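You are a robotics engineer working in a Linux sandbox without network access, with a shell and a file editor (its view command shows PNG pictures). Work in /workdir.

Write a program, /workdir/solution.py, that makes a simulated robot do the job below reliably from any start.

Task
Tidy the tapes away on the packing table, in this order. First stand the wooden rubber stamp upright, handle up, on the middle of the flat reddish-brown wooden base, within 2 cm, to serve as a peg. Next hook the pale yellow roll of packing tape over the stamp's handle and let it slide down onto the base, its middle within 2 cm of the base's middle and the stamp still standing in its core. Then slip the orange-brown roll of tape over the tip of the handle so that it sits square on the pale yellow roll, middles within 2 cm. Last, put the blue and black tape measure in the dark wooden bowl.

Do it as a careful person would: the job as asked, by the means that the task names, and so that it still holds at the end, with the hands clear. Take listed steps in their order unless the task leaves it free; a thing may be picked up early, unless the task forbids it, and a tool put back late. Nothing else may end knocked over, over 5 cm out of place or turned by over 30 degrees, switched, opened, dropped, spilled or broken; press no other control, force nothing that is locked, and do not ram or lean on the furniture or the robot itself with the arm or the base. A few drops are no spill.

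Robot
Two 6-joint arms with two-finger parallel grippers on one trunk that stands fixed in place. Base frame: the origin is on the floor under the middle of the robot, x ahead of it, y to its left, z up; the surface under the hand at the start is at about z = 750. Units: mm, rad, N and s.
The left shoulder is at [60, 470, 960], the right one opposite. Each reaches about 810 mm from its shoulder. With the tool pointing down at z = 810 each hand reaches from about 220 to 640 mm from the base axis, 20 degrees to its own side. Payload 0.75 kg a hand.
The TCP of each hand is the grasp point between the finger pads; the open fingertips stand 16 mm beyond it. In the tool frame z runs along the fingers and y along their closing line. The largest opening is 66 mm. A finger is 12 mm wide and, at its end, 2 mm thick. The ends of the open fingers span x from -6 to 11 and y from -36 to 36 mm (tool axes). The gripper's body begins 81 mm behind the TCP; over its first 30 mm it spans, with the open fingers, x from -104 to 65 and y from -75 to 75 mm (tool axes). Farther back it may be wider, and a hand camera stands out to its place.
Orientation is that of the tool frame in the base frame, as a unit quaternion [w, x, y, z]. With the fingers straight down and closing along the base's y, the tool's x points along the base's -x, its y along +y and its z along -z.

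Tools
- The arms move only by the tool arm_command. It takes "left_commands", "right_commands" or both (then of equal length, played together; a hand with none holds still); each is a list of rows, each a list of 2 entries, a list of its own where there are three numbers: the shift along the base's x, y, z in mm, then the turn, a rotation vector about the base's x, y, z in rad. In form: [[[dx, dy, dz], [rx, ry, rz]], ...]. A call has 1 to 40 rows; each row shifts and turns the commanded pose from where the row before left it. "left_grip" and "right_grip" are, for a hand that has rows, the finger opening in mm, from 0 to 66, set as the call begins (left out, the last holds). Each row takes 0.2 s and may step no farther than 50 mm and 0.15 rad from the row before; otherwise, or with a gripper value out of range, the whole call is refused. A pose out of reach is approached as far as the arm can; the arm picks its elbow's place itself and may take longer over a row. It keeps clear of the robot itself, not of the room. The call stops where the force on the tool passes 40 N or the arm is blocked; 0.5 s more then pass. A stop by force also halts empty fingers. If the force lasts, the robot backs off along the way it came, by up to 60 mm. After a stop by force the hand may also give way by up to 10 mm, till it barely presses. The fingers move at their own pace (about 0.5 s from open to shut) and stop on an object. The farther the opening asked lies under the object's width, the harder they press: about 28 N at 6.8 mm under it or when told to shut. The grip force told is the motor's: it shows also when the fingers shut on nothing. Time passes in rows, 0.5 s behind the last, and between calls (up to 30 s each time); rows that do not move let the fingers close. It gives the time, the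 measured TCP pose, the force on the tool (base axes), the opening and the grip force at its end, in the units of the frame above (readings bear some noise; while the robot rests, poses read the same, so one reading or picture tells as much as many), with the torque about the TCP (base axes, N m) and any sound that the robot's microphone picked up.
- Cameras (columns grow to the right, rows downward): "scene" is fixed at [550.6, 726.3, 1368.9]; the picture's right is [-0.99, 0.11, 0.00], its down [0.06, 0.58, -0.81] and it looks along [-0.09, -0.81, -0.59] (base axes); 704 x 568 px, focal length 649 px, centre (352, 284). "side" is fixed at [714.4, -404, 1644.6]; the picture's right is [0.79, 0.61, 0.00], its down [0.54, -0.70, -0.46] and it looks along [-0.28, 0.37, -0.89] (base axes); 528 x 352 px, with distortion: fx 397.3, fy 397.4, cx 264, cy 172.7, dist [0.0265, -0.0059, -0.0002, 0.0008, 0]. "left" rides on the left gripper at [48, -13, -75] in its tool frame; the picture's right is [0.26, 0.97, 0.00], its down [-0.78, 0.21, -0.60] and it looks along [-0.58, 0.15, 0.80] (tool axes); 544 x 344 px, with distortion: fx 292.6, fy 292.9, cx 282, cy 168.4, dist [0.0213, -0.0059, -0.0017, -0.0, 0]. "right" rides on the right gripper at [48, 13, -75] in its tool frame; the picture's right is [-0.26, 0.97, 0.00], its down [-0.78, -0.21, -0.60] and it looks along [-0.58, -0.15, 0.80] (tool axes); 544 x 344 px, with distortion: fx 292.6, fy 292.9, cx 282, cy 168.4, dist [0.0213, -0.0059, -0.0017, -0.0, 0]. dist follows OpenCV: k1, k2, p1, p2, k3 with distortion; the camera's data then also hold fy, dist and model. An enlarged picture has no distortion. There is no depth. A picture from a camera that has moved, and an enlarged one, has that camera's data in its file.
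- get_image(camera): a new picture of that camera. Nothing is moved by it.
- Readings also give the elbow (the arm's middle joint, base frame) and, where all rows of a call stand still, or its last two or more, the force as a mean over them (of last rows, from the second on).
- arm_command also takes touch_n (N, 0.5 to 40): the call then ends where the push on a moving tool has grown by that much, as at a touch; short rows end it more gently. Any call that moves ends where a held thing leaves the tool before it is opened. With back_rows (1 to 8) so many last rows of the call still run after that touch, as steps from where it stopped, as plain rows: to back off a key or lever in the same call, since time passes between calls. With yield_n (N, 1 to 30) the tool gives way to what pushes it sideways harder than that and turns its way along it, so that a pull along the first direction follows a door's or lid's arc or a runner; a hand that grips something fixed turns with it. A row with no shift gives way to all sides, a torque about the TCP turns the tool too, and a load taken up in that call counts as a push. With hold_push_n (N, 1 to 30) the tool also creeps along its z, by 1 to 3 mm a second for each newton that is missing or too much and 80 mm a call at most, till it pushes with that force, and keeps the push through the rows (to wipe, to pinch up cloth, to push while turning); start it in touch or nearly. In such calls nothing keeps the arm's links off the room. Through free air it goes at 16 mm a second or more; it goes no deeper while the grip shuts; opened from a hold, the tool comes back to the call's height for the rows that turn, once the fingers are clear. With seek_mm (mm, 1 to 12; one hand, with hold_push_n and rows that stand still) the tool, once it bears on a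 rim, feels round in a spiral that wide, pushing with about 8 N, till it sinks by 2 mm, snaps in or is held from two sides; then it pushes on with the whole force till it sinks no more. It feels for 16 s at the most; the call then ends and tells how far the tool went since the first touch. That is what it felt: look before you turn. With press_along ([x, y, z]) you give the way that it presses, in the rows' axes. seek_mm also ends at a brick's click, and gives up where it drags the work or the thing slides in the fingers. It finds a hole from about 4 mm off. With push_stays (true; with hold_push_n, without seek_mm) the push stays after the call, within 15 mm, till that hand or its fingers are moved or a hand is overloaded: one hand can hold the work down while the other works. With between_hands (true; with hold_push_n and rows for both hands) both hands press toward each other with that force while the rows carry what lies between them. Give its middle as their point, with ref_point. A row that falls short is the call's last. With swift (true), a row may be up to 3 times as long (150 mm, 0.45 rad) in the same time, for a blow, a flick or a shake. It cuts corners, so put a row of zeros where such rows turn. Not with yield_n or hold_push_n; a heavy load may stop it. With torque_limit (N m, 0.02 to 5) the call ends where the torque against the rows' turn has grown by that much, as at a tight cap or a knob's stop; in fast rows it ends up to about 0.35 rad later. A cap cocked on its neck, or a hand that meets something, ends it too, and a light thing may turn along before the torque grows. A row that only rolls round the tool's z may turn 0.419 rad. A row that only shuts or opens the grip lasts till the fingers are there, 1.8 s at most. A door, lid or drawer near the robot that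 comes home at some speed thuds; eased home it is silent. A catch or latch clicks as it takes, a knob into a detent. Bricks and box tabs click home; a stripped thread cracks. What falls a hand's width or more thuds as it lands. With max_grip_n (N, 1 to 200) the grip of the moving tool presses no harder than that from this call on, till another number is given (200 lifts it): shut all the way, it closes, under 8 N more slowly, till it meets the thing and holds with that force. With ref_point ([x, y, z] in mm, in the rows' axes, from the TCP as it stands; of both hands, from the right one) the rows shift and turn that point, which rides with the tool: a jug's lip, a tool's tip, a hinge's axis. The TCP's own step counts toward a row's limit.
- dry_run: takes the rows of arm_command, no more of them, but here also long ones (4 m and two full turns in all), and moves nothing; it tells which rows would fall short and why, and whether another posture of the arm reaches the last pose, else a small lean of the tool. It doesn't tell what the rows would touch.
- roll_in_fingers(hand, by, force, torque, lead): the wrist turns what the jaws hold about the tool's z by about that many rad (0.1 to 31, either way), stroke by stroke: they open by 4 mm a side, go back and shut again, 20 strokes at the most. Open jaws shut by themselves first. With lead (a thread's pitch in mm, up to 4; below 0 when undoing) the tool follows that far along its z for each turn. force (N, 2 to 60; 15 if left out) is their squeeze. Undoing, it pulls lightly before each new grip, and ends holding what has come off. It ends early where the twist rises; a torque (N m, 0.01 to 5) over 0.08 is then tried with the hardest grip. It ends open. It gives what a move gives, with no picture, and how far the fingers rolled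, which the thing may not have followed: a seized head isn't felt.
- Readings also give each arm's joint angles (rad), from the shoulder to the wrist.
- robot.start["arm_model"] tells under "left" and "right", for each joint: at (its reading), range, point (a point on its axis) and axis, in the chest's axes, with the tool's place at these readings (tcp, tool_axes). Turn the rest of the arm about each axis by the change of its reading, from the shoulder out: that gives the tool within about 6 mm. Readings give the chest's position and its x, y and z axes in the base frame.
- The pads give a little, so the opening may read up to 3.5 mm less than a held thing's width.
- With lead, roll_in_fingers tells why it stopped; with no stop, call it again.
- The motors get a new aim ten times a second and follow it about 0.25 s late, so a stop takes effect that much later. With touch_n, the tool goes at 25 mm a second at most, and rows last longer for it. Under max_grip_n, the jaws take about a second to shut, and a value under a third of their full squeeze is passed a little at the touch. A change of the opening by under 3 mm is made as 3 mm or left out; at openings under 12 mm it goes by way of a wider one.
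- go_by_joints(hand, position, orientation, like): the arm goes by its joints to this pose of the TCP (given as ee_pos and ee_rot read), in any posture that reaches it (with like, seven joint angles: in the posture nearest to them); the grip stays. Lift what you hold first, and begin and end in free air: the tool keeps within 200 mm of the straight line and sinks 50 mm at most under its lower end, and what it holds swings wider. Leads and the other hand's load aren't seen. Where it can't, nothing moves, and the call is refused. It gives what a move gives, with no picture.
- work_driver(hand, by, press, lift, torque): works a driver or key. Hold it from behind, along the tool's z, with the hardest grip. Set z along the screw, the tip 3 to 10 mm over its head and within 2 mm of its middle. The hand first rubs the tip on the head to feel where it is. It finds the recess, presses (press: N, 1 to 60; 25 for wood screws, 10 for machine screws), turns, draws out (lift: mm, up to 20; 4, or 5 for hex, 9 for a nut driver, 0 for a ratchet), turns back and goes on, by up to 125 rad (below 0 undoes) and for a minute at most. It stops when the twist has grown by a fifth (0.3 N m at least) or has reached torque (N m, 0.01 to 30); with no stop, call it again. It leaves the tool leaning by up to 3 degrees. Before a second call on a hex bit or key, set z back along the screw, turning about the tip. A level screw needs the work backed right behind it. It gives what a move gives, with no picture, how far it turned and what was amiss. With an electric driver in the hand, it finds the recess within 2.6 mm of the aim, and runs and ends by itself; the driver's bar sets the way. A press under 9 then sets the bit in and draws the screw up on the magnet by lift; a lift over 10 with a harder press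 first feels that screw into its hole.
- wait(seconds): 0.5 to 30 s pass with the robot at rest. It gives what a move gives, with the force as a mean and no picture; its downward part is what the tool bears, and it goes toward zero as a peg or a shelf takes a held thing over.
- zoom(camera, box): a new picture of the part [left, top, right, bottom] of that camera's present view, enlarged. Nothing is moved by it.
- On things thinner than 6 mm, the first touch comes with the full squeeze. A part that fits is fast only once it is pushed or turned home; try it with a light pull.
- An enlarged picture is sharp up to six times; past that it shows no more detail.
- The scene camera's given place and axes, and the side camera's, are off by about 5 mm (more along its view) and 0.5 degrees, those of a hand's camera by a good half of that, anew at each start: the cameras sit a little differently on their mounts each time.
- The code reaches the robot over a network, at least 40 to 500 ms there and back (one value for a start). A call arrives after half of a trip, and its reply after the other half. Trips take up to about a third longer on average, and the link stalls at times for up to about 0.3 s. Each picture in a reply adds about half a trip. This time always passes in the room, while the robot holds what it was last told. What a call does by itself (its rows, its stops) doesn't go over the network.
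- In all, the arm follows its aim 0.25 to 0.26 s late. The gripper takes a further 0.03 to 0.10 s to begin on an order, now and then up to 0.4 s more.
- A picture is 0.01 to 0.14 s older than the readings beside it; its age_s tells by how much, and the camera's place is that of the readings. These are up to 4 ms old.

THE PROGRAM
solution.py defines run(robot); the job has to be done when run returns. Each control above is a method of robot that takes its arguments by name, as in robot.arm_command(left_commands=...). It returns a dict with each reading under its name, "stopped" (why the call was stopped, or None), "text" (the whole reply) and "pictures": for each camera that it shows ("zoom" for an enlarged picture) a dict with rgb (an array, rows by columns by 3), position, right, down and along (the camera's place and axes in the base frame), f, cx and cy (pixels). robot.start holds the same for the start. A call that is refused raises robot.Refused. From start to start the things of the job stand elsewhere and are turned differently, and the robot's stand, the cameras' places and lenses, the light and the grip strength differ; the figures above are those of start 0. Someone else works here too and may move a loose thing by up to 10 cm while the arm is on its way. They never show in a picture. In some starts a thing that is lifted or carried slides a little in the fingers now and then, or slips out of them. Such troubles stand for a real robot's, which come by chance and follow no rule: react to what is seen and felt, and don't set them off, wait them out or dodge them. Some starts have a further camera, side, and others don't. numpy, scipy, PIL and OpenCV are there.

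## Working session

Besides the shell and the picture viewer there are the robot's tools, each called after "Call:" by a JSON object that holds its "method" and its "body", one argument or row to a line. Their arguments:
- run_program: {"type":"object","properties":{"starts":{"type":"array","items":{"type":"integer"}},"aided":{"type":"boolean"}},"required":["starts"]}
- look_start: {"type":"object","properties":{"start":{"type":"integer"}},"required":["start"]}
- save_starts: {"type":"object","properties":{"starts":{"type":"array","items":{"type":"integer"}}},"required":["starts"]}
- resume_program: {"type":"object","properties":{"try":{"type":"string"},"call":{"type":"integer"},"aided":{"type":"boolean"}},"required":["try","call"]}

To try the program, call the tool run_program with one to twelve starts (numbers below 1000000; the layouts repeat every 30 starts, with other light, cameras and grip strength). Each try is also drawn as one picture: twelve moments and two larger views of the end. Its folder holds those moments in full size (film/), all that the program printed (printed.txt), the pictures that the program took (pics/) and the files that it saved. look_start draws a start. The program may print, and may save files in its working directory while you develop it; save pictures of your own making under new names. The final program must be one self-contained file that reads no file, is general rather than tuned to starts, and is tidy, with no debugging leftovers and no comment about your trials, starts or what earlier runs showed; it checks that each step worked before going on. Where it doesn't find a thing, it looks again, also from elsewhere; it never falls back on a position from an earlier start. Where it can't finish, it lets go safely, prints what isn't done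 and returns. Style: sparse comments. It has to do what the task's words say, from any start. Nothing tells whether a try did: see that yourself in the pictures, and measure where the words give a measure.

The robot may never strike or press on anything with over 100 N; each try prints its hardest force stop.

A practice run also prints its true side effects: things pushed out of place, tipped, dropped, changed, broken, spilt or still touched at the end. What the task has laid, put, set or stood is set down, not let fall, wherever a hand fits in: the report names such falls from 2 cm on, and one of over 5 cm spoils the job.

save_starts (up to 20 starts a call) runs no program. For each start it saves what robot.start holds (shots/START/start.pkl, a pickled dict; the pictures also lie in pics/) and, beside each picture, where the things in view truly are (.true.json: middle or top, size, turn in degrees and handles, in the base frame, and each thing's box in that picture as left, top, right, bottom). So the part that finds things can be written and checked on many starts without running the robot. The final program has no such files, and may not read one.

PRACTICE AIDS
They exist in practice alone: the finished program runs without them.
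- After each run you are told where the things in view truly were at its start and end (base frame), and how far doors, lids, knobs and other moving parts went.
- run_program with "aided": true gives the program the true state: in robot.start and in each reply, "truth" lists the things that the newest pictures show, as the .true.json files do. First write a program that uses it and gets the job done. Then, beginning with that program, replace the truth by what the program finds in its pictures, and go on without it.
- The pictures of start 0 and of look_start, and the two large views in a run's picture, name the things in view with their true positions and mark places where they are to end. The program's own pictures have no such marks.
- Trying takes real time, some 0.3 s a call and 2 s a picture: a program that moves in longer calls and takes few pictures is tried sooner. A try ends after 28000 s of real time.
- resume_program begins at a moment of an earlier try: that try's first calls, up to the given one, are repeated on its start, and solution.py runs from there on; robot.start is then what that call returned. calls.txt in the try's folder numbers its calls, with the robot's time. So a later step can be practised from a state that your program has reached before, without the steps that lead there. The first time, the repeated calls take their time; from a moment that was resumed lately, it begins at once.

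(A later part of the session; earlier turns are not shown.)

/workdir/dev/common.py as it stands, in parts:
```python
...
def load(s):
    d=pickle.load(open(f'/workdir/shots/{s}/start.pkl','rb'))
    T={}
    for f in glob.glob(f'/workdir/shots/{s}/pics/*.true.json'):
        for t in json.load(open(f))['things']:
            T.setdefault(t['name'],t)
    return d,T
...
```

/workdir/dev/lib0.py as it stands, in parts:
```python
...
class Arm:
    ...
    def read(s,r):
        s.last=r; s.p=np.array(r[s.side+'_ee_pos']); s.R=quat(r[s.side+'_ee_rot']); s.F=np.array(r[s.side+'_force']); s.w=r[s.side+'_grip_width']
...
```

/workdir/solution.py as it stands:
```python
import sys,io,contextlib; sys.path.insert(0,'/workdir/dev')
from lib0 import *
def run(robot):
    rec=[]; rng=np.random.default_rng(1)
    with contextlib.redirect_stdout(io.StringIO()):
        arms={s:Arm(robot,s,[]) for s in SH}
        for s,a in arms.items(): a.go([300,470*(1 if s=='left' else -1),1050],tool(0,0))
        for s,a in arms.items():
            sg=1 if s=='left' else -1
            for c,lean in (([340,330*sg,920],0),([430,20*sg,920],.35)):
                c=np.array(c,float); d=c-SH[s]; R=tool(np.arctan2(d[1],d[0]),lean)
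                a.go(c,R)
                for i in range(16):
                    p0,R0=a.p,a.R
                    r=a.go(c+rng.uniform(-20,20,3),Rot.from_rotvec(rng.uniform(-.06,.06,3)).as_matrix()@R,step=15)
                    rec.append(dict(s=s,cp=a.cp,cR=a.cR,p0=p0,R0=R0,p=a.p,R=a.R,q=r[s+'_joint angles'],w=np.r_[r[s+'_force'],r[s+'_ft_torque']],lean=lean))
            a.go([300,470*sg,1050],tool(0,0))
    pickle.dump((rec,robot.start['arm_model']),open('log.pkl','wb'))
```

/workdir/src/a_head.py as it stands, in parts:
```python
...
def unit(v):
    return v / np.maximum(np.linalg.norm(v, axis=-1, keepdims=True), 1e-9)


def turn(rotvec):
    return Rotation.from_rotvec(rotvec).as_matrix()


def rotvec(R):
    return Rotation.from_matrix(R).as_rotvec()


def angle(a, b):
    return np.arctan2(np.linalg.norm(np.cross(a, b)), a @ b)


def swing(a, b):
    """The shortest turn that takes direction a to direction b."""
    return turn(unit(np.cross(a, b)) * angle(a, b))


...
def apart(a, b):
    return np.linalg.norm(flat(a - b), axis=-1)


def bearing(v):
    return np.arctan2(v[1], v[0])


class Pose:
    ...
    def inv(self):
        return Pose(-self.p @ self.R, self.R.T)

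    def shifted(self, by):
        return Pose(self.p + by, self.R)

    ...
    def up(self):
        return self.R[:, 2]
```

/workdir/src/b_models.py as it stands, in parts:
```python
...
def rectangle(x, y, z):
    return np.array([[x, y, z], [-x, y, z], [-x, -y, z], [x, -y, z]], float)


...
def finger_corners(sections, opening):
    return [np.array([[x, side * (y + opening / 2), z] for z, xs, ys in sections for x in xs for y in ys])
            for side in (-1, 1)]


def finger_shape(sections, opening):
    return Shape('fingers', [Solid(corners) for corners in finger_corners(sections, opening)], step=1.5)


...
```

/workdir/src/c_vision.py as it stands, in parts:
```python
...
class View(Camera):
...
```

View /workdir/dev/a.png

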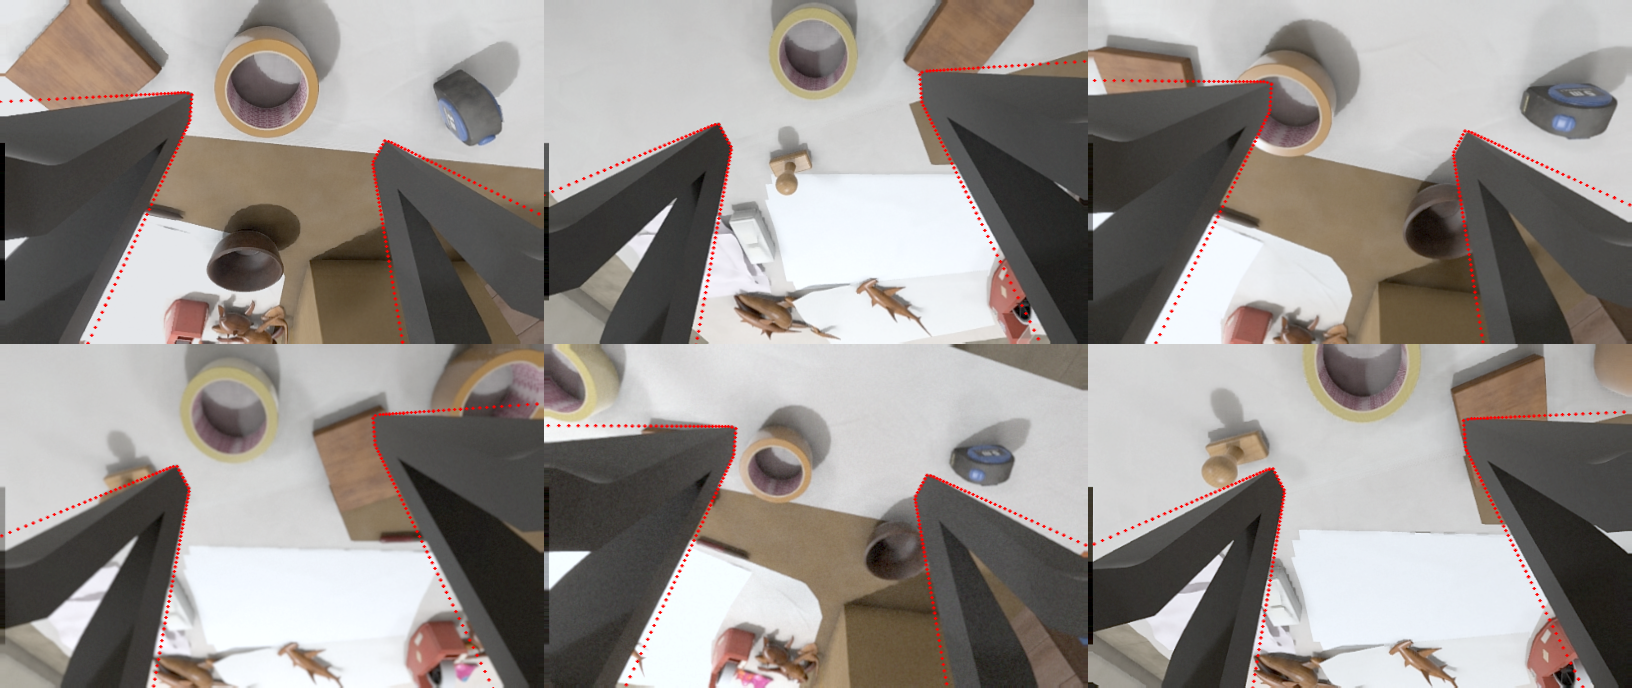

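```bash
cd /workdir; cat > src/d_arm.py <<'EOF'

# ---------------------------------------------------------------- arms

OPEN = 66.0
PAD = np.array([3.5, 0, 5])
DOWN = np.diag([-1.0, 1, -1])
BODY = np.vstack([rectangle(25, 75, -81), rectangle(25, 35, -81), rectangle(45, 28, -81) - 59 * X,
                  rectangle(15, 35, -62) + 51 * X])


class Trouble(Exception):
    pass


def tool(yaw, lean=0.0):
    """Fingers down, then leaning about their closing line toward the bearing `yaw`."""
    return turn(yaw * Z) @ turn(-lean * Y) @ DOWN


def hand_points(opening):
    fingers = [corners.reshape(-1, 4, 3) for corners in finger_corners(FINGER[:3], opening)]
    rungs = [f[k] + (f[k + 1] - f[k]) * t for f in fingers for k in (0, 1) for t in (0, 1 / 3, 2 / 3, 1)]
    return np.vstack(rungs + [BODY])


def signed_angle(a, b, axis):
    return np.arctan2(np.cross(a, b) @ axis, a @ b)


class Arm:
    """Poses are those of the true hand: the readings, corrected by what its camera has shown."""

    def __init__(self, robot, side):
        self.robot, self.side = robot, side
        model = robot.start['arm_model'][side]
        joints = np.array(model['point'] + [model['tcp']])[[1, 3, 5, 7]] + robot.start['chest position']
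        self.shoulder, self.links = joints[0], np.linalg.norm(np.diff(joints, axis=0), axis=1)
        self.home = Pose(self.shoulder + [230, 20 * np.sign(self.shoulder[1]), 90], DOWN)
        self.offset, self.tilt, self.checked_at = np.zeros(3), np.zeros(3), None
        self.drag = np.zeros(6)
        self.load = self.hold = None
        self.note(robot.start)
        self.mount, self.mount_score = Pose(), 0.0
        self.adopt(robot.start['pictures'][side])

    def note(self, reply):
        w, x, y, z = reply[self.side + '_ee_rot']
        self.reading = Pose(reply[self.side + '_ee_pos'], Rotation.from_quat([x, y, z, w]).as_matrix())
        self.width = reply[self.side + '_grip_width']

    def facing(self, point):
        return turn(bearing(point - self.shoulder) * Z)

    @property
    def hand(self):
        return Pose(self.reading.p + self.offset, turn(self.facing(self.reading.p) @ self.tilt) @ self.reading.R)

    def as_read(self, hand):
        p = hand.p - self.offset
        return Pose(p, turn(-self.facing(p) @ self.tilt) @ hand.R)

    def correct(self, tilt, shift):
        self.tilt += tilt @ self.facing(self.reading.p)
        self.offset += shift

    def tilt_doubt(self):
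        if self.checked_at is None:
            return 0.06
        return min(0.008 + 0.0001 * np.linalg.norm(self.reading.p - self.checked_at), 0.03)

    def adopt(self, picture):
        """A view from this hand. The open fingertips in it tell how the camera sits on its mount."""
        view = View(picture)
        if self.mount_score < 0.88 and self.width > 55:
            tips = finger_shape(FINGER[:2], self.width)
            view.blockers = [(finger_shape(FINGER[1:], self.width), self.reading, 0.3)]
            starts = [self.reading.shifted(view.pose.R @ [a, b, 0]) for a in (-2, 2) for b in (-4, 0, 4)]
            best = max((fit(view, tips, start, [3, 3, 3, 1e-4, 1e-4, 1e-4], (3, 2, 1, 1)) for start in starts),
                       key=lambda s: s.outline)
            if best.outline > self.mount_score:
                self.mount, self.mount_score = best.pose.inv() @ view.pose, best.outline
        self.view = view
        return self.aimed(self.hand)

    def picture(self):
        reply = self.robot.get_image(camera=self.side)
        return self.adopt(reply['pictures'][self.side])

    def aimed(self, hand, things=()):
        """The last view, as if taken from this pose of the hand among these things."""
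        self.view.pose = hand @ self.mount
        self.view.blockers = [(finger_shape(FINGER, self.width), hand, 1.5)]
        self.view.blockers += [(shape, pose, 2.0) for shape, pose in things]
        if self.load:
            self.view.blockers.append((self.load, hand @ self.hold, 1.0))
        return self.view

    def joints(self, hand):
        """A point and the axis of each joint, with the elbow up."""
        upper, fore, last = self.links
        wrist = hand.p - last * hand.up
        out, reach = unit(wrist - self.shoulder), np.linalg.norm(wrist - self.shoulder)
        across = unit(np.cross(Z, out))
        along = (upper ** 2 - fore ** 2 + reach ** 2) / (2 * reach)
        elbow = self.shoulder + along * out + np.sqrt(max(upper ** 2 - along ** 2, 2500)) * np.cross(out, across)
        forearm = unit(wrist - elbow)
        axes = [Z, across, across, forearm, unit(np.cross(forearm, hand.up)), hand.up]
        return np.array([self.shoulder, self.shoulder, elbow, wrist, wrist, wrist]), np.array(axes)

    def strain(self, hand):
        """0 for an easy posture, 1 and more near the arm's limits."""
        reach = np.linalg.norm(hand.p - self.links[2] * hand.up - self.shoulder) / self.links[:2].sum()
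        if reach > 0.985:
            return 100 * reach
        _, axes = self.joints(hand)
        bend = angle(axes[3], hand.up)
        twist, roll = signed_angle(axes[1], axes[4], axes[3]), signed_angle(axes[4], hand.R[:, 1], hand.up)
        excess = np.array([(reach - 0.88) / 0.08, (0.5 - reach) / 0.15, (0.8 - bend) / 0.4, (bend - 1.8) / 0.25,
                           (abs(twist) - 0.3) / 0.8, (abs(roll) - 2.2) / 0.5]).clip(0)
        return np.sum(excess ** 2 + excess ** 6) + 0.05 * roll ** 2

    def friction(self, hand):
        """The Jacobian, and how far each joint trails its command while it moves."""
        points, axes = self.joints(hand)
        trail = np.array([4, 2 + 0.036 * apart(points[3], points[0]), 10, 4, 5, 5]) * 0.85e-3
        return np.vstack([np.cross(axes, hand.p - points).T, axes.T]), trail

    def between(self, a, b, pace):
        """Poses from a to b that start and end slowly and keep the wrist from rolling past its stop."""
        def split(pose):
            lean = swing(-Z, pose.up)
            facing = bearing(pose.p - self.shoulder)
            yaw = bearing(-(lean.T @ pose.R)[:, 0]) - facing
            return np.r_[pose.p, rotvec(lean), facing + (yaw + np.pi) % (2 * np.pi) - np.pi]
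        a, b = split(a), split(b)
        length = max(np.linalg.norm((b - a)[:3]), 230 * np.linalg.norm((b - a)[3:]))
        count = int(1.5 * length / pace) + 2
        steps = [a + (b - a) * t * t * (3 - 2 * t) for t in np.linspace(0, 1, count + 1)[1:]]
        return [Pose(s[:3], turn(s[3:6]) @ tool(s[6])) for s in steps]

    def move(self, *hands, pace=28.0, **options):
        """Go through these poses, leading each joint by as much as its friction holds it back."""
        path = [self.reading]
        for hand in hands:
            path += self.between(path[-1], self.as_read(hand), pace)
        drag, aims = self.drag.copy(), []
        for before, pose in zip(path[:1] + path, path):
            J, trail = self.friction(pose)
            drag = np.clip(drag + np.linalg.solve(J, twist(before, pose)) / 3e-4, -1, 1)
            lead = J @ (trail * drag)
            aims.append(Pose(pose.p + lead[:3], turn(lead[3:]) @ pose.R))
        rows = []
        for step in map(twist, aims, aims[1:]):
            parts = int(max(np.linalg.norm(step[:3]) / 48, np.linalg.norm(step[3:]) / 0.145)) + 1
            rows += [(step / parts).reshape(2, 3).tolist()] * parts
        self.drag = drag
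        for first in range(0, len(rows), 40):
            self.command(rows[first:first + 40], **options)

    def command(self, rows, opening=None):
        grip = {} if opening is None else {self.side + '_grip': float(np.clip(opening, 0, OPEN))}
        reply = self.robot.arm_command(**{self.side + '_commands': rows}, **grip)
        self.note(reply)
        if reply['stopped']:
            self.drag = np.zeros(6)
            raise Trouble(f"the {self.side} arm stopped: {reply['stopped']}")

    def settle(self, hand, within=1.5, tries=4):
        for _ in range(tries):
            error = twist(self.hand, hand)
            if np.linalg.norm(error[:3]) < within and np.linalg.norm(error[3:]) < 0.01 * within:
                break
            self.move(hand)

    def grip(self, opening):
        self.command([[[0, 0, 0], [0, 0, 0]]] * 3, opening)
EOF
python - <<'EOF'
p='/workdir/src/a_head.py'; s=open(p).read()
s+='''

def twist(a, b):
    """The shift and the turn from pose a to pose b."""
    return np.r_[b.p - a.p, rotvec(b.R @ a.R.T)]
'''
open(p,'w').write(s)
p='/workdir/src/d_arm.py'; s=open(p).read()
s=s.replace("twist, roll = signed_angle(axes[1]","wring, roll = signed_angle(axes[1]").replace("(abs(twist) - 0.3)","(abs(wring) - 0.3)")
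open(p,'w').write(s)
EOF
cat > dev/build.sh <<'EOF'
#!/bin/bash
# usage: build.sh [extra dev files...]
cd /workdir
python - "$@" <<'PY'
import glob,sys
parts=[open(f).read().strip('\n') for f in sorted(glob.glob('src/[a-z]_*.py'))]+[open(f).read().strip('\n') for f in sys.argv[1:]]
open('solution.py','w').write('\n\n\n'.join(parts)+'\n')
PY
python -m py_compile solution.py && wc -l solution.py
EOF
chmod +x dev/build.sh
cat > dev/x_motion.py <<'EOF'
def run(robot):
    import pickle
    np.set_printoptions(precision=1,suppress=True,linewidth=200)
    rng=np.random.default_rng(1); out=open('log.txt','w'); rec=[]
    arms=[Arm(robot,s) for s in ('left','right')]
    for a in arms: a.move(a.home)
    for a in arms:
        sg=np.sign(a.shoulder[1])
        for c,lean in (([340,330*sg,900],0),([430,20*sg,900],.35)):
            c=np.array(c,float); R=tool(bearing(c-a.shoulder),lean)
            seq=[('far',c),('fix',c),('fix',c),('down60',c-60*Z),('fix',c-60*Z),('fix',c-60*Z),('down20',c-80*Z),('up20',c-60*Z),('up60',c),('fix',c)]
            for k in range(4):
                q=c+rng.uniform(-1,1,3)*[6,6,2]; seq+=[('small',q),('fix',q)]
            seq+=[('down60',c-60*Z),('fix',c-60*Z)]
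            for tag,p in seq:
                g=Pose(p,R); h0=a.hand; a.move(g); e=twist(g,a.hand); F=a.facing(c)
                print(a.side[0],lean,'%-7s'%tag,'asked',twist(h0,g)[:3]@F,'err',e[:3]@F,np.degrees(e[3:]@F),'drag',a.drag,file=out)
                rec.append((tag,lean,e[:3]@F,np.degrees(e[3:]@F)))
        a.move(a.home)
    pickle.dump(rec,open('log.pkl','wb'))
EOF
dev/build.sh dev/x_motion.py
```

```text
665 solution.py
```

Call:
{"method": "run_program", "body": {
  "starts": [2,17],
  "aided": true
}}

```text
start 2: the program ran to its end; ended at 120 s after 84 calls; force stops 0; side effects: none; picture: runs/009_start2/film.png
truly, at the start (base frame, mm): rubber stamp middle [310.0, -276.0, 789.0], turned 90.0 degrees; sanded display base middle [332.0, 77.0, 760.0], turned -54.0 degrees; packing tape roll middle [309.0, -151.0, 774.0], turned 25.0 degrees; brown parcel tape roll middle [343.0, 331.0, 774.0], turned -22.0 degrees; tape measure middle [489.0, 472.0, 783.0], turned -15.0 degrees; wood bowl top [629.0, 259.0, 757.0], turned 30.0 degrees; dark wooden bowl middle [629.0, 259.0, 778.0], turned 30.0 degrees; dark red pen middle [577.0, 113.0, 757.0], turned 78.0 degrees
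truly, at the end (base frame, mm): rubber stamp middle [310.0, -276.0, 789.0], turned 90.0 degrees; sanded display base middle [332.0, 77.0, 760.0], turned -54.0 degrees; packing tape roll middle [309.0, -151.0, 774.0], turned 25.0 degrees; brown parcel tape roll middle [343.0, 331.0, 774.0], turned -22.0 degrees; tape measure middle [489.0, 472.0, 783.0], turned -15.0 degrees; wood bowl top [629.0, 259.0, 757.0], turned 30.0 degrees

start 17: the program ran to its end; ended at 133 s after 84 calls; force stops 0; side effects: none; picture: runs/009_start17/film.png
truly, at the start (base frame, mm): rubber stamp middle [462.0, -245.0, 789.0], turned 90.0 degrees; sanded display base middle [422.0, 3.0, 760.0], turned -103.0 degrees; packing tape roll middle [347.0, -176.0, 774.0], turned -103.0 degrees; brown parcel tape roll middle [433.0, 134.0, 774.0], turned 103.0 degrees; tape measure middle [419.0, 372.0, 783.0], turned -14.0 degrees; wood bowl top [554.0, 316.0, 757.0], turned 10.0 degrees; dark wooden bowl middle [554.0, 316.0, 778.0], turned 10.0 degrees; dark red pen middle [577.0, 63.0, 757.0], turned 78.0 degrees
truly, at the end (base frame, mm): rubber stamp middle [462.0, -245.0, 789.0], turned 90.0 degrees; sanded display base middle [422.0, 3.0, 760.0], turned -103.0 degrees; packing tape roll middle [347.0, -176.0, 774.0], turned -103.0 degrees; brown parcel tape roll middle [433.0, 134.0, 774.0], turned 103.0 degrees; tape measure middle [419.0, 372.0, 783.0], turned -14.0 degrees; wood bowl top [554.0, 316.0, 757.0], turned 10.0 degrees; dark wooden bowl middle [554.0, 316.0, 778.0], turned 10.0 degrees
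```

```bash
cd /workdir; head -42 runs/009_start2/log.txt | cut -c1-110; cat > dev/mstat.py <<'EOF'
import pickle,sys,glob,numpy as np
np.set_printoptions(precision=1,suppress=True)
R=sum((pickle.load(open(f,'rb')) for f in glob.glob('/workdir/runs/%s_*/log.pkl'%sys.argv[1])),[])
prev=None; D={}
for tag,lean,e,r in R:
    if tag=='fix': tag=prev+'+'
    prev=tag; D.setdefault(tag,[]).append(np.r_[e,r])
for k,v in D.items(): v=np.array(v); print('%-9s'%k,len(v),'mean',v.mean(0),'rms',np.sqrt((v**2).mean(0)),'max',abs(v).max(0))
EOF
python dev/mstat.py 009
```

```text
l 0 far     asked [ 117.2 -120.1 -150.9] err [-0.8  0.4 -1. ] [ 0.1 -0.1  0. ] drag [-1.  1. -1.  1. -1.  1.]
l 0 fix     asked [ 0.8 -0.4  1. ] err [-1.2 -0.7  0.2] [-0.1  0.3 -0.3] drag [ 0.3  1.  -1.  -1.   1.   1. ]
l 0 fix     asked [ 1.2  0.7 -0.2] err [0.4 1.4 0.4] [ 0.3 -0.2  0.3] drag [ 1.   1.  -0.4  1.  -1.  -1. ]
l 0 down60  asked [ -0.4  -1.4 -60.4] err [-1.3 -0.7  0.7] [-0.2 -0.3  0. ] drag [-1.  1.  1. -1. -1.  1.]
l 0 fix     asked [ 1.3  0.7 -0.7] err [1.2 1.2 0.5] [ 0.2  0.2 -0.1] drag [-0.2  1.  -1.   1.   1.  -1. ]
l 0 fix     asked [-1.2 -1.2 -0.5] err [-2.  -1.3 -2.3] [-0.1  0.4 -0.1] drag [-1.  -1.   1.  -1.  -1.   0.7]
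l 0 down20  asked [  2.    1.3 -17.7] err [-2.   1.6  3.3] [-0.1 -0.4 -0.1] drag [ 1.   1.   1.   1.  -1.   0.
l 0 up20    asked [ 2.  -1.6 16.7] err [ 1.7 -1.5 -3.3] [-0.1  0.3  0. ] drag [-1. -1. -1.  1.  1. -1.]
l 0 up60    asked [-1.7  1.5 63.3] err [ 1.3  1.1 -0.2] [0.1 0.1 0. ] drag [ 1. -1. -1.  1.  1.  1.]
l 0 fix     asked [-1.3 -1.1  0.2] err [ 0.5 -1.5  0.1] [-0.1 -0.2  0.2] drag [-1. -1.  1. -1. -1. -1.]
l 0 small   asked [-2.8  6.4 -1.5] err [-0.5  1.1 -0.4] [ 0.4  0.1 -0.4] drag [ 1. -1.  1.  1. -1.  1.]
l 0 fix     asked [ 0.5 -1.1  0.4] err [ 1.  -0.1  0.9] [-0.4 -0.2  0.4] drag [ 1. -1. -1. -1. -1. -1.]
l 0 small   asked [ 7.1 -4.4  0.2] err [-1.5  0.4  0.8] [ 0.  -0.1  0. ] drag [-1.  1. -1.  1.  1. -1.]
l 0 fix     asked [ 1.5 -0.4 -0.8] err [-0.2 -1.8 -0.2] [-0.   0.1  0. ] drag [-1.   1.  -1.  -0.8  1.  -1. ]
l 0 small   asked [-1.6  2.2  0.7] err [ 0.2  2.4 -1.9] [ 0.   0.4 -0.2] drag [ 1. -1.  1.  1. -1.  1.]
l 0 fix     asked [-0.2 -2.4  1.9] err [-0.5 -1.5  0.2] [-0.2 -0.3  0.3] drag [-1. -1.  1. -1. -1. -1.]
l 0 small   asked [-9.9  0.9 -0.2] err [0.4 1.5 0. ] [ 0.4 -0.1 -0.4] drag [ 1. -1.  1.  1. -1.  1.]
l 0 fix     asked [-0.4 -1.5 -0. ] err [-1.8 -2.1  0.1] [-0.1  0.6  0.5] drag [-0.8 -0.1  0.5 -1.   1.  -1. ]
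l 0 down60  asked [  8.2   1.9 -60.3] err [1.7 0.8 1.9] [-0.2 -0.6 -0.5] drag [ 1.  1.  1.  1. -1.  1.]
l 0 fix     asked [-1.7 -0.8 -1.9] err [-1.3  0.  -0.2] [0.3 0.3 0.2] drag [-1.  1.  1.  1.  1. -1.]
l 0.35 far     asked [ 297.8 -126.9   60.2] err [  1.    1.4 -10.5] [-0.1  0.8 -0. ] drag [-1.  1. -1.  1.  1.
l 0.35 fix     asked [-1.  -1.4 10.5] err [-0.2  1.  -4. ] [-0.1  0.4  0.1] drag [-1. -1.  1.  1.  1. -1.]
l 0.35 fix     asked [ 0.2 -1.   4. ] err [-0.4 -0.5  0. ] [0.2 0.2 0.1] drag [-1. -1.  1.  1.  1. -1.]
l 0.35 down60  asked [  0.4   0.5 -60. ] err [0.  0.6 4.1] [-0.2 -0.6  0.1] drag [ 1.  1.  1. -1. -1.  1.]
l 0.35 fix     asked [-0.  -0.6 -4.1] err [-0.4  0.   1.5] [ 0.2 -0.4 -0.3] drag [-1.  1. -1.  1.  1. -1.]
l 0.35 fix     asked [ 0.4 -0.  -1.5] err [-0.9 -1.9 -2.8] [-0.4  0.3  0.1] drag [-0.2  1.  -1.  -1.   1.  -1.
l 0.35 down20  asked [  0.9   1.9 -17.2] err [ 0.1  2.6 -0.8] [ 0.5 -0.1 -0.1] drag [ 1.  1.  1.  1. -1.  1.]
l 0.35 up20    asked [-0.1 -2.6 20.8] err [ 0.5 -1.8 -1.5] [ 0.1  0.2 -0.2] drag [-1. -1. -1. -1.  1.  1.]
l 0.35 up60    asked [-0.5  1.8 61.5] err [ 1.1  1.  -1. ] [-0.2  0.2  0. ] drag [ 1. -1. -1. -1.  1.  1.]
l 0.35 fix     asked [-1.1 -1.   1. ] err [1.2 0.8 0.1] [-0.  -0.3  0.4] drag [-1. -1.  1.  1. -1. -1.]
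l 0.35 small   asked [-5.2 -0.2 -0.9] err [ 0.1 -2.  -0. ] [-0.3  0.3 -0.1] drag [ 0.5 -1.   1.  -1.  -1.   1.
l 0.35 fix     asked [-0.1  2.   0. ] err [-1.5  1.2 -0. ] [0.2 0.  0.1] drag [ 1. -1.  1.  1. -1. -1.]
l 0.35 small   asked [ 8.5 -5.   0.4] err [0.7 0.4 2.8] [ 0.4 -0.3 -0. ] drag [-1.   1.  -1.   0.2  1.  -1. ]
l 0.35 fix     asked [-0.7 -0.4 -2.8] err [ 0.4 -0.2  0.9] [-0.4 -0.3 -0.2] drag [ 1.  1.  1. -1. -1.  1.]
l 0.35 small   asked [-3.4 -1.1  0.5] err [-0.6  0.7 -4.3] [0.2 0.4 0. ] drag [-1.  -1.   1.   1.  -0.8 -1. ]
l 0.35 fix     asked [ 0.6 -0.7  4.3] err [ 1.1 -1.1  0.9] [-0.1  0.1 -0.2] drag [-0.8 -1.  -1.  -1.   0.8  1.
l 0.35 small   asked [-2.6  3.5  0. ] err [ 0.1  1.3 -1.3] [ 0.2  0.  -0. ] drag [ 1. -1.  1.  1. -1.  1.]
l 0.35 fix     asked [-0.1 -1.3  1.3] err [ 0.4 -0.9  2.1] [-0.2  0.1  0.4] drag [-1. -1. -1. -1.  1. -1.]
l 0.35 down60  asked [  1.1   3.1 -64. ] err [-2.9  0.9  3. ] [ 0.  -0.2 -0.1] drag [ 1.  1.  1. -1. -1.  1.]
l 0.35 fix     asked [ 2.9 -0.9 -3. ] err [ 0.2 -1.   0.6] [-0.  -0.3 -0.1] drag [-1.  1. -1.  1.  1. -1.]
r 0 far     asked [ 118.2  120.6 -154.7] err [-1.3 -0.7  1.4] [-0.4  0.1  0.1] drag [ 1.  1. -1. -1. -1. -1.]
r 0 fix     asked [ 1.3  0.7 -1.4] err [ 0.8 -0.4  0.9] [-0.1 -0.4 -0.1] drag [-1.  1. -1.  1. -1. -1.]
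far       8 mean [-1.1 -0.3 -5.4 -0.1  0.4 -0.1] rms [1.5 1.7 8.  0.2 0.7 0.2] max [ 2.5  2.8 11.6  0.4  1.2  0.4]
far+      8 mean [-0.1  0.2 -2.5 -0.   0.3  0. ] rms [1.  1.1 3.6 0.1 0.5 0.2] max [1.9 1.9 5.6 0.2 0.7 0.3]
far++     8 mean [ 0.3 -0.3  0.2  0.1 -0.   0.1] rms [1.3 1.2 1.5 0.2 0.1 0.3] max [2.9 2.8 3.1 0.4 0.2 0.5]
down60    16 mean [-1.8  0.1  1.7 -0.1 -0.1 -0.1] rms [2.3 0.8 3.  0.2 0.4 0.3] max [3.4 1.4 6.8 0.3 0.6 0.5]
down60+   16 mean [ 0.7  0.2  0.6  0.1 -0.2  0. ] rms [1.1 0.7 0.9 0.2 0.3 0.2] max [2.  1.3 2.1 0.5 0.9 0.5]
down60++  8 mean [-0.  -0.4 -0.9 -0.1  0.2  0.1] rms [1.2 1.  1.5 0.2 0.3 0.2] max [2.  1.9 2.8 0.4 0.4 0.3]
down20    8 mean [-1.4  0.2  0.1 -0.   0.  -0. ] rms [1.7 1.3 1.4 0.3 0.2 0.3] max [2.5 2.6 3.3 0.5 0.4 0.5]
up20      8 mean [ 1.1 -0.2 -3.6  0.1  0.3 -0.1] rms [1.3 1.  4.1 0.2 0.4 0.1] max [2.  1.8 7.6 0.4 0.6 0.2]
up60      8 mean [1.5 0.5 0.1 0.  0.1 0. ] rms [2.  1.  0.9 0.2 0.2 0.3] max [3.9 1.7 1.8 0.3 0.3 0.5]
up60+     8 mean [-0.5 -0.5 -0.1 -0.1 -0.1  0.1] rms [1.2 1.3 0.5 0.2 0.2 0.2] max [2.2 2.4 1.  0.3 0.4 0.4]
small     32 mean [ 0.2  0.2  0.4  0.  -0.  -0. ] rms [1.1 1.1 2.6 0.2 0.3 0.2] max [3.1 2.4 5.9 0.4 0.7 0.4]
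small+    32 mean [-0.2 -0.2  0.1 -0.   0.   0. ] rms [1.3 1.  1.1 0.2 0.2 0.2] max [3.7 2.4 2.7 0.4 0.6 0.5]
```

```bash
cd /workdir; cat > dev/x_motion2.py <<'EOF'
def run(robot):
    import pickle
    rng=np.random.default_rng(1); rec=[]
    arms=[Arm(robot,s) for s in ('left','right')]
    for a in arms: a.move(a.home)
    for a in arms:
        sg=np.sign(a.shoulder[1])
        for c,lean in (([360,200*sg,900],0),([430,20*sg,900],.35)):
            c=np.array(c,float); R=tool(bearing(c-a.shoulder),lean)
            a.move(Pose(c,R)); a.move(Pose(c,R)); u=np.zeros(6); q=np.zeros(6); seq=[]
            J,trail=a.friction(a.reading); trail=trail/.85; r0=a.reading
            for k in range(45):
                want=np.clip(u+rng.normal(0,1,6)*trail*rng.choice([.6,1.5,2.5]),-4*trail,4*trail)
                step=J@(want-u); u=want
                a.command([(step/3).reshape(2,3).tolist()]*3)
                q=np.linalg.solve(J,twist(r0,a.reading)); seq.append((u.copy(),q))
            rec.append((a.side,lean,trail,seq))
        a.move(a.home)
    pickle.dump(rec,open('log.pkl','wb'))
EOF
dev/build.sh dev/x_motion2.py
```

```text
664 solution.py
```

Call:
{"method": "run_program", "body": {
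  "starts": [2,17,28],
  "aided": true
}}

```text
start 2: the program ran to its end; ended at 252 s after 192 calls; force stops 0; side effects: none; picture: runs/010_start2/film.png
truly, at the start (base frame, mm): rubber stamp middle [310.0, -276.0, 789.0], turned 90.0 degrees; sanded display base middle [332.0, 77.0, 760.0], turned -54.0 degrees; packing tape roll middle [309.0, -151.0, 774.0], turned 25.0 degrees; brown parcel tape roll middle [343.0, 331.0, 774.0], turned -22.0 degrees; tape measure middle [489.0, 472.0, 783.0], turned -15.0 degrees; wood bowl top [629.0, 259.0, 757.0], turned 30.0 degrees; dark wooden bowl middle [629.0, 259.0, 778.0], turned 30.0 degrees; dark red pen middle [577.0, 113.0, 757.0], turned 78.0 degrees
truly, at the end (base frame, mm): rubber stamp middle [310.0, -276.0, 789.0], turned 90.0 degrees; sanded display base middle [332.0, 77.0, 760.0], turned -54.0 degrees; packing tape roll middle [309.0, -151.0, 774.0], turned 25.0 degrees; brown parcel tape roll middle [343.0, 331.0, 774.0], turned -22.0 degrees; tape measure middle [489.0, 472.0, 783.0], turned -15.0 degrees; wood bowl top [629.0, 259.0, 757.0], turned 30.0 degrees

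start 17: the program ran to its end; ended at 280 s after 192 calls; force stops 0; side effects: none; picture: runs/010_start17/film.png
truly, at the start (base frame, mm): rubber stamp middle [462.0, -245.0, 789.0], turned 90.0 degrees; sanded display base middle [422.0, 3.0, 760.0], turned -103.0 degrees; packing tape roll middle [347.0, -176.0, 774.0], turned -103.0 degrees; brown parcel tape roll middle [433.0, 134.0, 774.0], turned 103.0 degrees; tape measure middle [419.0, 372.0, 783.0], turned -14.0 degrees; wood bowl top [554.0, 316.0, 757.0], turned 10.0 degrees; dark wooden bowl middle [554.0, 316.0, 778.0], turned 10.0 degrees; dark red pen middle [577.0, 63.0, 757.0], turned 78.0 degrees
truly, at the end (base frame, mm): rubber stamp middle [462.0, -245.0, 789.0], turned 90.0 degrees; sanded display base middle [422.0, 3.0, 760.0], turned -103.0 degrees; packing tape roll middle [347.0, -176.0, 774.0], turned -103.0 degrees; brown parcel tape roll middle [433.0, 134.0, 774.0], turned 103.0 degrees; tape measure middle [419.0, 372.0, 783.0], turned -14.0 degrees; wood bowl top [554.0, 316.0, 757.0], turned 10.0 degrees; dark wooden bowl middle [554.0, 316.0, 778.0], turned 10.0 degrees

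start 28: the program ran to its end; ended at 260 s after 192 calls; force stops 0; side effects: none; picture: runs/010_start28/film.png
truly, at the start (base frame, mm): rubber stamp middle [300.0, -372.0, 789.0], turned 90.0 degrees; sanded display base middle [334.0, -104.0, 760.0], turned 88.0 degrees; packing tape roll middle [355.0, -245.0, 774.0], turned 112.0 degrees; brown parcel tape roll middle [310.0, 58.0, 774.0], turned 16.0 degrees; tape measure middle [292.0, 311.0, 783.0], turned 82.0 degrees; wood bowl top [508.0, 166.0, 757.0], turned -24.0 degrees; dark wooden bowl middle [508.0, 166.0, 778.0], turned -24.0 degrees; dark red pen middle [527.0, -37.0, 757.0], turned 78.0 degrees; white wrapping sheet middle [647.0, -219.0, 751.0], its own corners [[717.0, -459.0, 751.0], [836.0, -56.0, 751.0], [577.0, 21.0, 752.0], [458.0, -382.0, 750.0]], 100% lying open; carving wrapped in paper middle [574.0, -464.0, 766.0], turned 174.0 degrees; white wrapping sheet middle [656.0, -228.0, 751.0], its own corners [[736.0, -464.0, 751.0], [838.0, -57.0, 751.0], [576.0, 8.0, 751.0], [474.0, -399.0, 750.0]], 100% lying open; white wrapping sheet middle [665.0, -222.0, 750.0], its own corners [[755.0, -455.0, 750.0], [839.0, -43.0, 750.0], [575.0, 11.0, 750.0], [491.0, -401.0, 750.0]], 100% lying open
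truly, at the end (base frame, mm): rubber stamp middle [300.0, -372.0, 789.0], turned 90.0 degrees; sanded display base middle [334.0, -104.0, 760.0], turned 88.0 degrees; packing tape roll middle [355.0, -245.0, 774.0], turned 112.0 degrees; brown parcel tape roll middle [310.0, 58.0, 774.0], turned 16.0 degrees; tape measure middle [292.0, 311.0, 783.0], turned 82.0 degrees; wood bowl top [508.0, 166.0, 757.0], turned -24.0 degrees; carving wrapped in paper middle [574.0, -464.0, 766.0], turned 174.0 degrees; pale pink wrapping sheet middle [582.0, -580.0, 755.0], its own corners [[703.0, -649.0, 751.0], [693.0, -493.0, 763.0], [462.0, -511.0, 758.0], [472.0, -665.0, 756.0]], 100% lying open; pale pink wrapping sheet middle [604.0, -611.0, 764.0], its own corners [[669.0, -735.0, 764.0], [695.0, -507.0, 776.0], [538.0, -488.0, 781.0], [513.0, -715.0, 750.0]], 100% lying open
```

```bash
cd /workdir/dev; cat > t8.py <<'EOF'
import pickle,glob,numpy as np,cv2
from scipy.optimize import least_squares
np.set_printoptions(precision=1,suppress=True,linewidth=200)
R=[(f[-14:-8],)+r for f in sorted(glob.glob('../runs/010_*/log.pkl')) for r in pickle.load(open(f,'rb'))]
def sim(p,u):
    w,g=p; q=0; o=[]
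    for x in u:
        e=x-q-g
        q+= e-np.clip(e,-w,w); o.append(q)
    return np.array(o)
M=np.full((4*200,6*260,3),255,np.uint8)
for i,(n,side,lean,trail,seq) in enumerate(R):
    u=np.array([s[0] for s in seq])*1e3; q=np.array([s[1] for s in seq])*1e3; out=[]
    for j in range(6):
        r=min((least_squares(lambda p:sim(p,u[:,j])-q[:,j],[trail[j]*1e3*k,g*trail[j]*1e3]) for k in (.5,1) for g in (-1,0,1)),key=lambda r:r.cost)
        out.append('%4.1f/%4.1f ±%.1f'%(r.x[0],trail[j]*1e3,np.std(r.fun)))
        if i in (0,1,6,7):
            row=(0,1,6,7).index(i); sc=22/(trail[j]*1e3)
            P=np.c_[130+260*j+u[:,j]*sc,100+200*row-q[:,j]*sc].astype(np.int32)
            cv2.polylines(M,[P],False,(200,200,200),1)
            for p in P: cv2.circle(M,tuple(map(int,p)),2,(0,0,255),-1)
    print(n,side[0],lean,' | '.join(out))
cv2.imwrite('a.png',M)
EOF
python t8.py
```

```text
tart17 l 0  2.0/ 4.0 ±1.9 | 18.0/16.6 ±1.8 |  4.1/10.0 ±2.6 |  1.8/ 4.0 ±2.6 |  2.2/ 5.0 ±2.4 |  3.1/ 5.0 ±3.8
tart17 l 0.35  1.9/ 4.0 ±1.3 | 21.0/20.5 ±2.6 |  4.2/10.0 ±6.2 |  1.3/ 4.0 ±3.2 |  1.8/ 5.0 ±3.7 |  1.4/ 5.0 ±3.1
tart17 r 0  2.8/ 4.0 ±1.1 | 17.0/16.5 ±3.1 |  4.2/10.0 ±3.6 |  2.3/ 4.0 ±2.7 |  1.9/ 5.0 ±3.3 |  2.2/ 5.0 ±3.8
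tart17 r 0.35  2.7/ 4.0 ±1.2 | 23.3/20.5 ±3.3 |  3.1/10.0 ±5.6 |  1.4/ 4.0 ±3.0 |  5.3/ 5.0 ±3.2 |  0.8/ 5.0 ±3.3
start2 l 0  2.3/ 4.0 ±1.8 | 17.1/16.6 ±1.8 |  7.0/10.0 ±3.7 |  1.9/ 4.0 ±2.2 |  2.0/ 5.0 ±2.8 |  1.5/ 5.0 ±3.1
start2 l 0.35  1.8/ 4.0 ±1.6 | 25.3/20.5 ±3.0 |  1.9/10.0 ±9.6 |  2.0/ 4.0 ±3.1 |  1.9/ 5.0 ±5.7 |  1.3/ 5.0 ±3.4
start2 r 0  2.1/ 4.0 ±1.7 | 19.6/16.5 ±2.7 |  5.5/10.0 ±5.7 |  2.2/ 4.0 ±2.4 |  2.7/ 5.0 ±3.7 |  2.5/ 5.0 ±3.2
start2 r 0.35  1.6/ 4.0 ±1.3 | 24.0/20.5 ±3.0 |  3.6/10.0 ±5.9 |  1.9/ 4.0 ±3.5 |  1.6/ 5.0 ±3.8 |  1.5/ 5.0 ±3.4
tart28 l 0  2.3/ 4.0 ±1.3 | 19.0/16.5 ±2.0 |  5.6/10.0 ±3.4 |  2.6/ 4.0 ±2.4 |  1.8/ 5.0 ±2.7 |  0.5/ 5.0 ±2.9
tart28 l 0.35  1.8/ 4.0 ±1.4 | 24.1/20.5 ±2.1 |  2.4/10.0 ±6.7 |  2.1/ 4.0 ±2.8 |  1.7/ 5.0 ±4.3 |  1.6/ 5.0 ±3.1
tart28 r 0  2.6/ 4.0 ±1.3 | 20.1/16.5 ±2.7 |  2.6/10.0 ±3.9 |  2.6/ 4.0 ±2.3 |  2.0/ 5.0 ±2.9 |  2.2/ 5.0 ±3.5
tart28 r 0.35  1.6/ 4.0 ±0.9 | 25.8/20.5 ±2.9 |  3.0/10.0 ±5.4 |  2.0/ 4.0 ±2.7 |  1.2/ 5.0 ±3.8 |  2.1/ 5.0 ±3.4
```

View /workdir/dev/a.png

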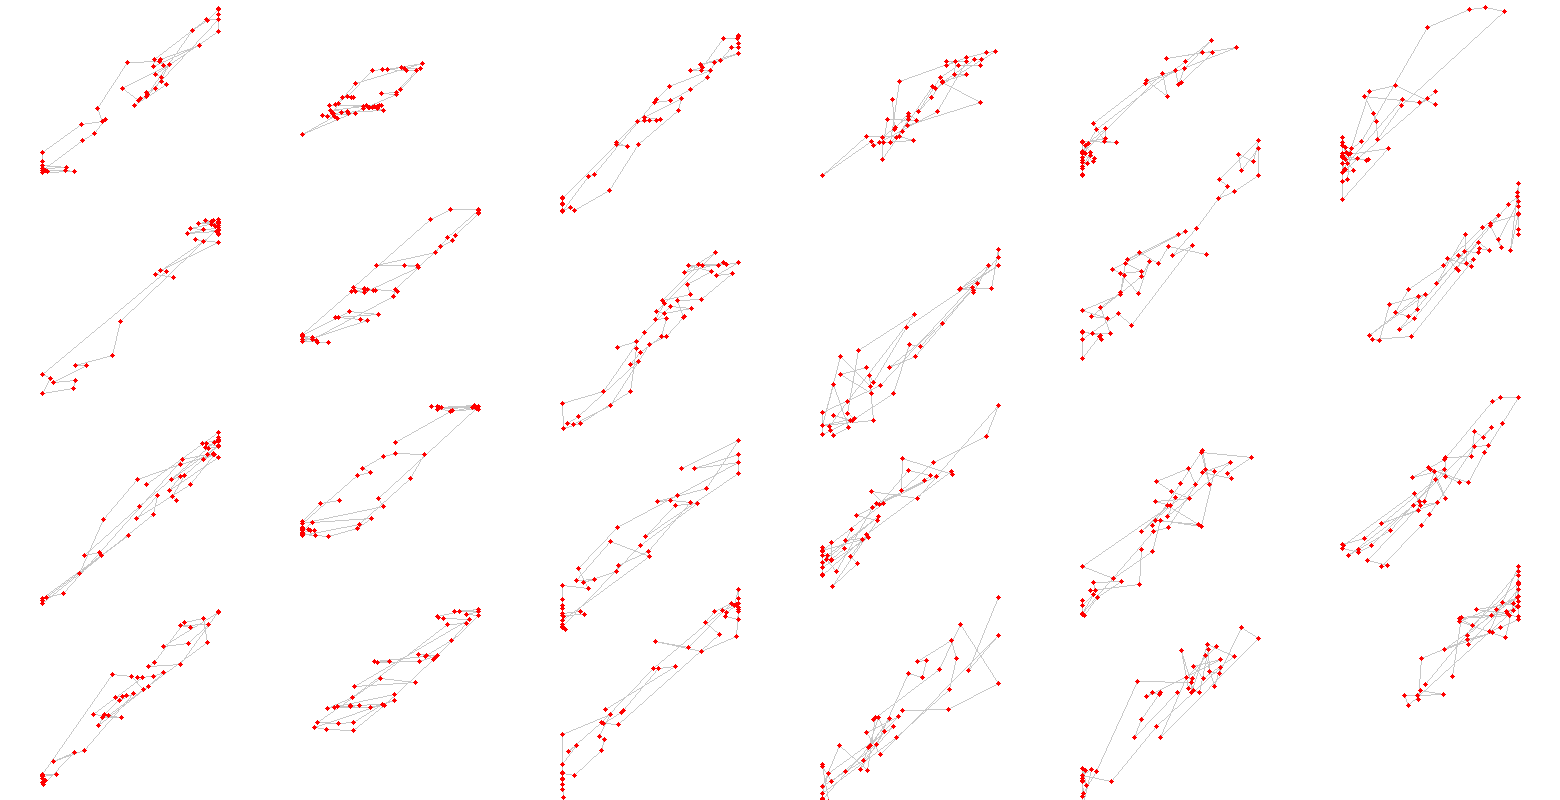

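```bash
cd /workdir/dev; cat > t9.py <<'EOF'
import pickle,glob,numpy as np
from scipy.optimize import least_squares
np.set_printoptions(precision=2,suppress=True,linewidth=200)
R=[r for f in sorted(glob.glob('../runs/010_*/log.pkl')) for r in pickle.load(open(f,'rb'))]
def step(w,lam,d,du):
    s=np.sign(du); lo,hi=0,abs(du)
    for _ in range(18):
        m=(lo+hi)/2; d2=s+(d-s)*np.exp(-m/lam)
        if m+s*w*(d2-d)>abs(du): hi=m
        else: lo=m
    return s*m,d2
for lean in (0,.35):
  for j in range(6):
    S=[(np.array([s[0][j] for s in r[3]])*1e3,np.array([s[1][j] for s in r[3]])*1e3) for r in R if r[1]==lean]
    def res(p,raw=False):
        o=[]
        for u,q in S:
            d=0
            for k in range(1,len(u)):
                dq,d=step(p[0],np.exp(p[1]),d,u[k]-u[k-1]+1e-9)
                if k>4: o.append(q[k]-q[k-1]-dq)
        return np.array(o)
    best=min(((np.std(res([w,np.log(l)])),w,l) for w in ([1.5,2,2.5,3,4,5,7,10] if j!=1 else [14,16,18,20,22,24,26,28,32]) for l in (.2,1,2,4,8,16)))
    print(lean,j,np.array(best))
EOF
python t9.py
```

```text
0 0 [1.69 2.5  0.2 ]
0 1 [ 2.38 18.    0.2 ]
0 2 [3.77 5.   1.  ]
0 3 [3.09 3.   2.  ]
0 4 [3.54 3.   0.2 ]
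0 5 [3.79 2.5  1.  ]
0.35 0 [1.22 2.   0.2 ]
0.35 1 [ 3.61 24.    0.2 ]
0.35 2 [6.2 4.  0.2]
0.35 3 [3.81 1.5  0.2 ]
0.35 4 [4.58 2.5  1.  ]
0.35 5 [4.02 2.   0.2 ]
```

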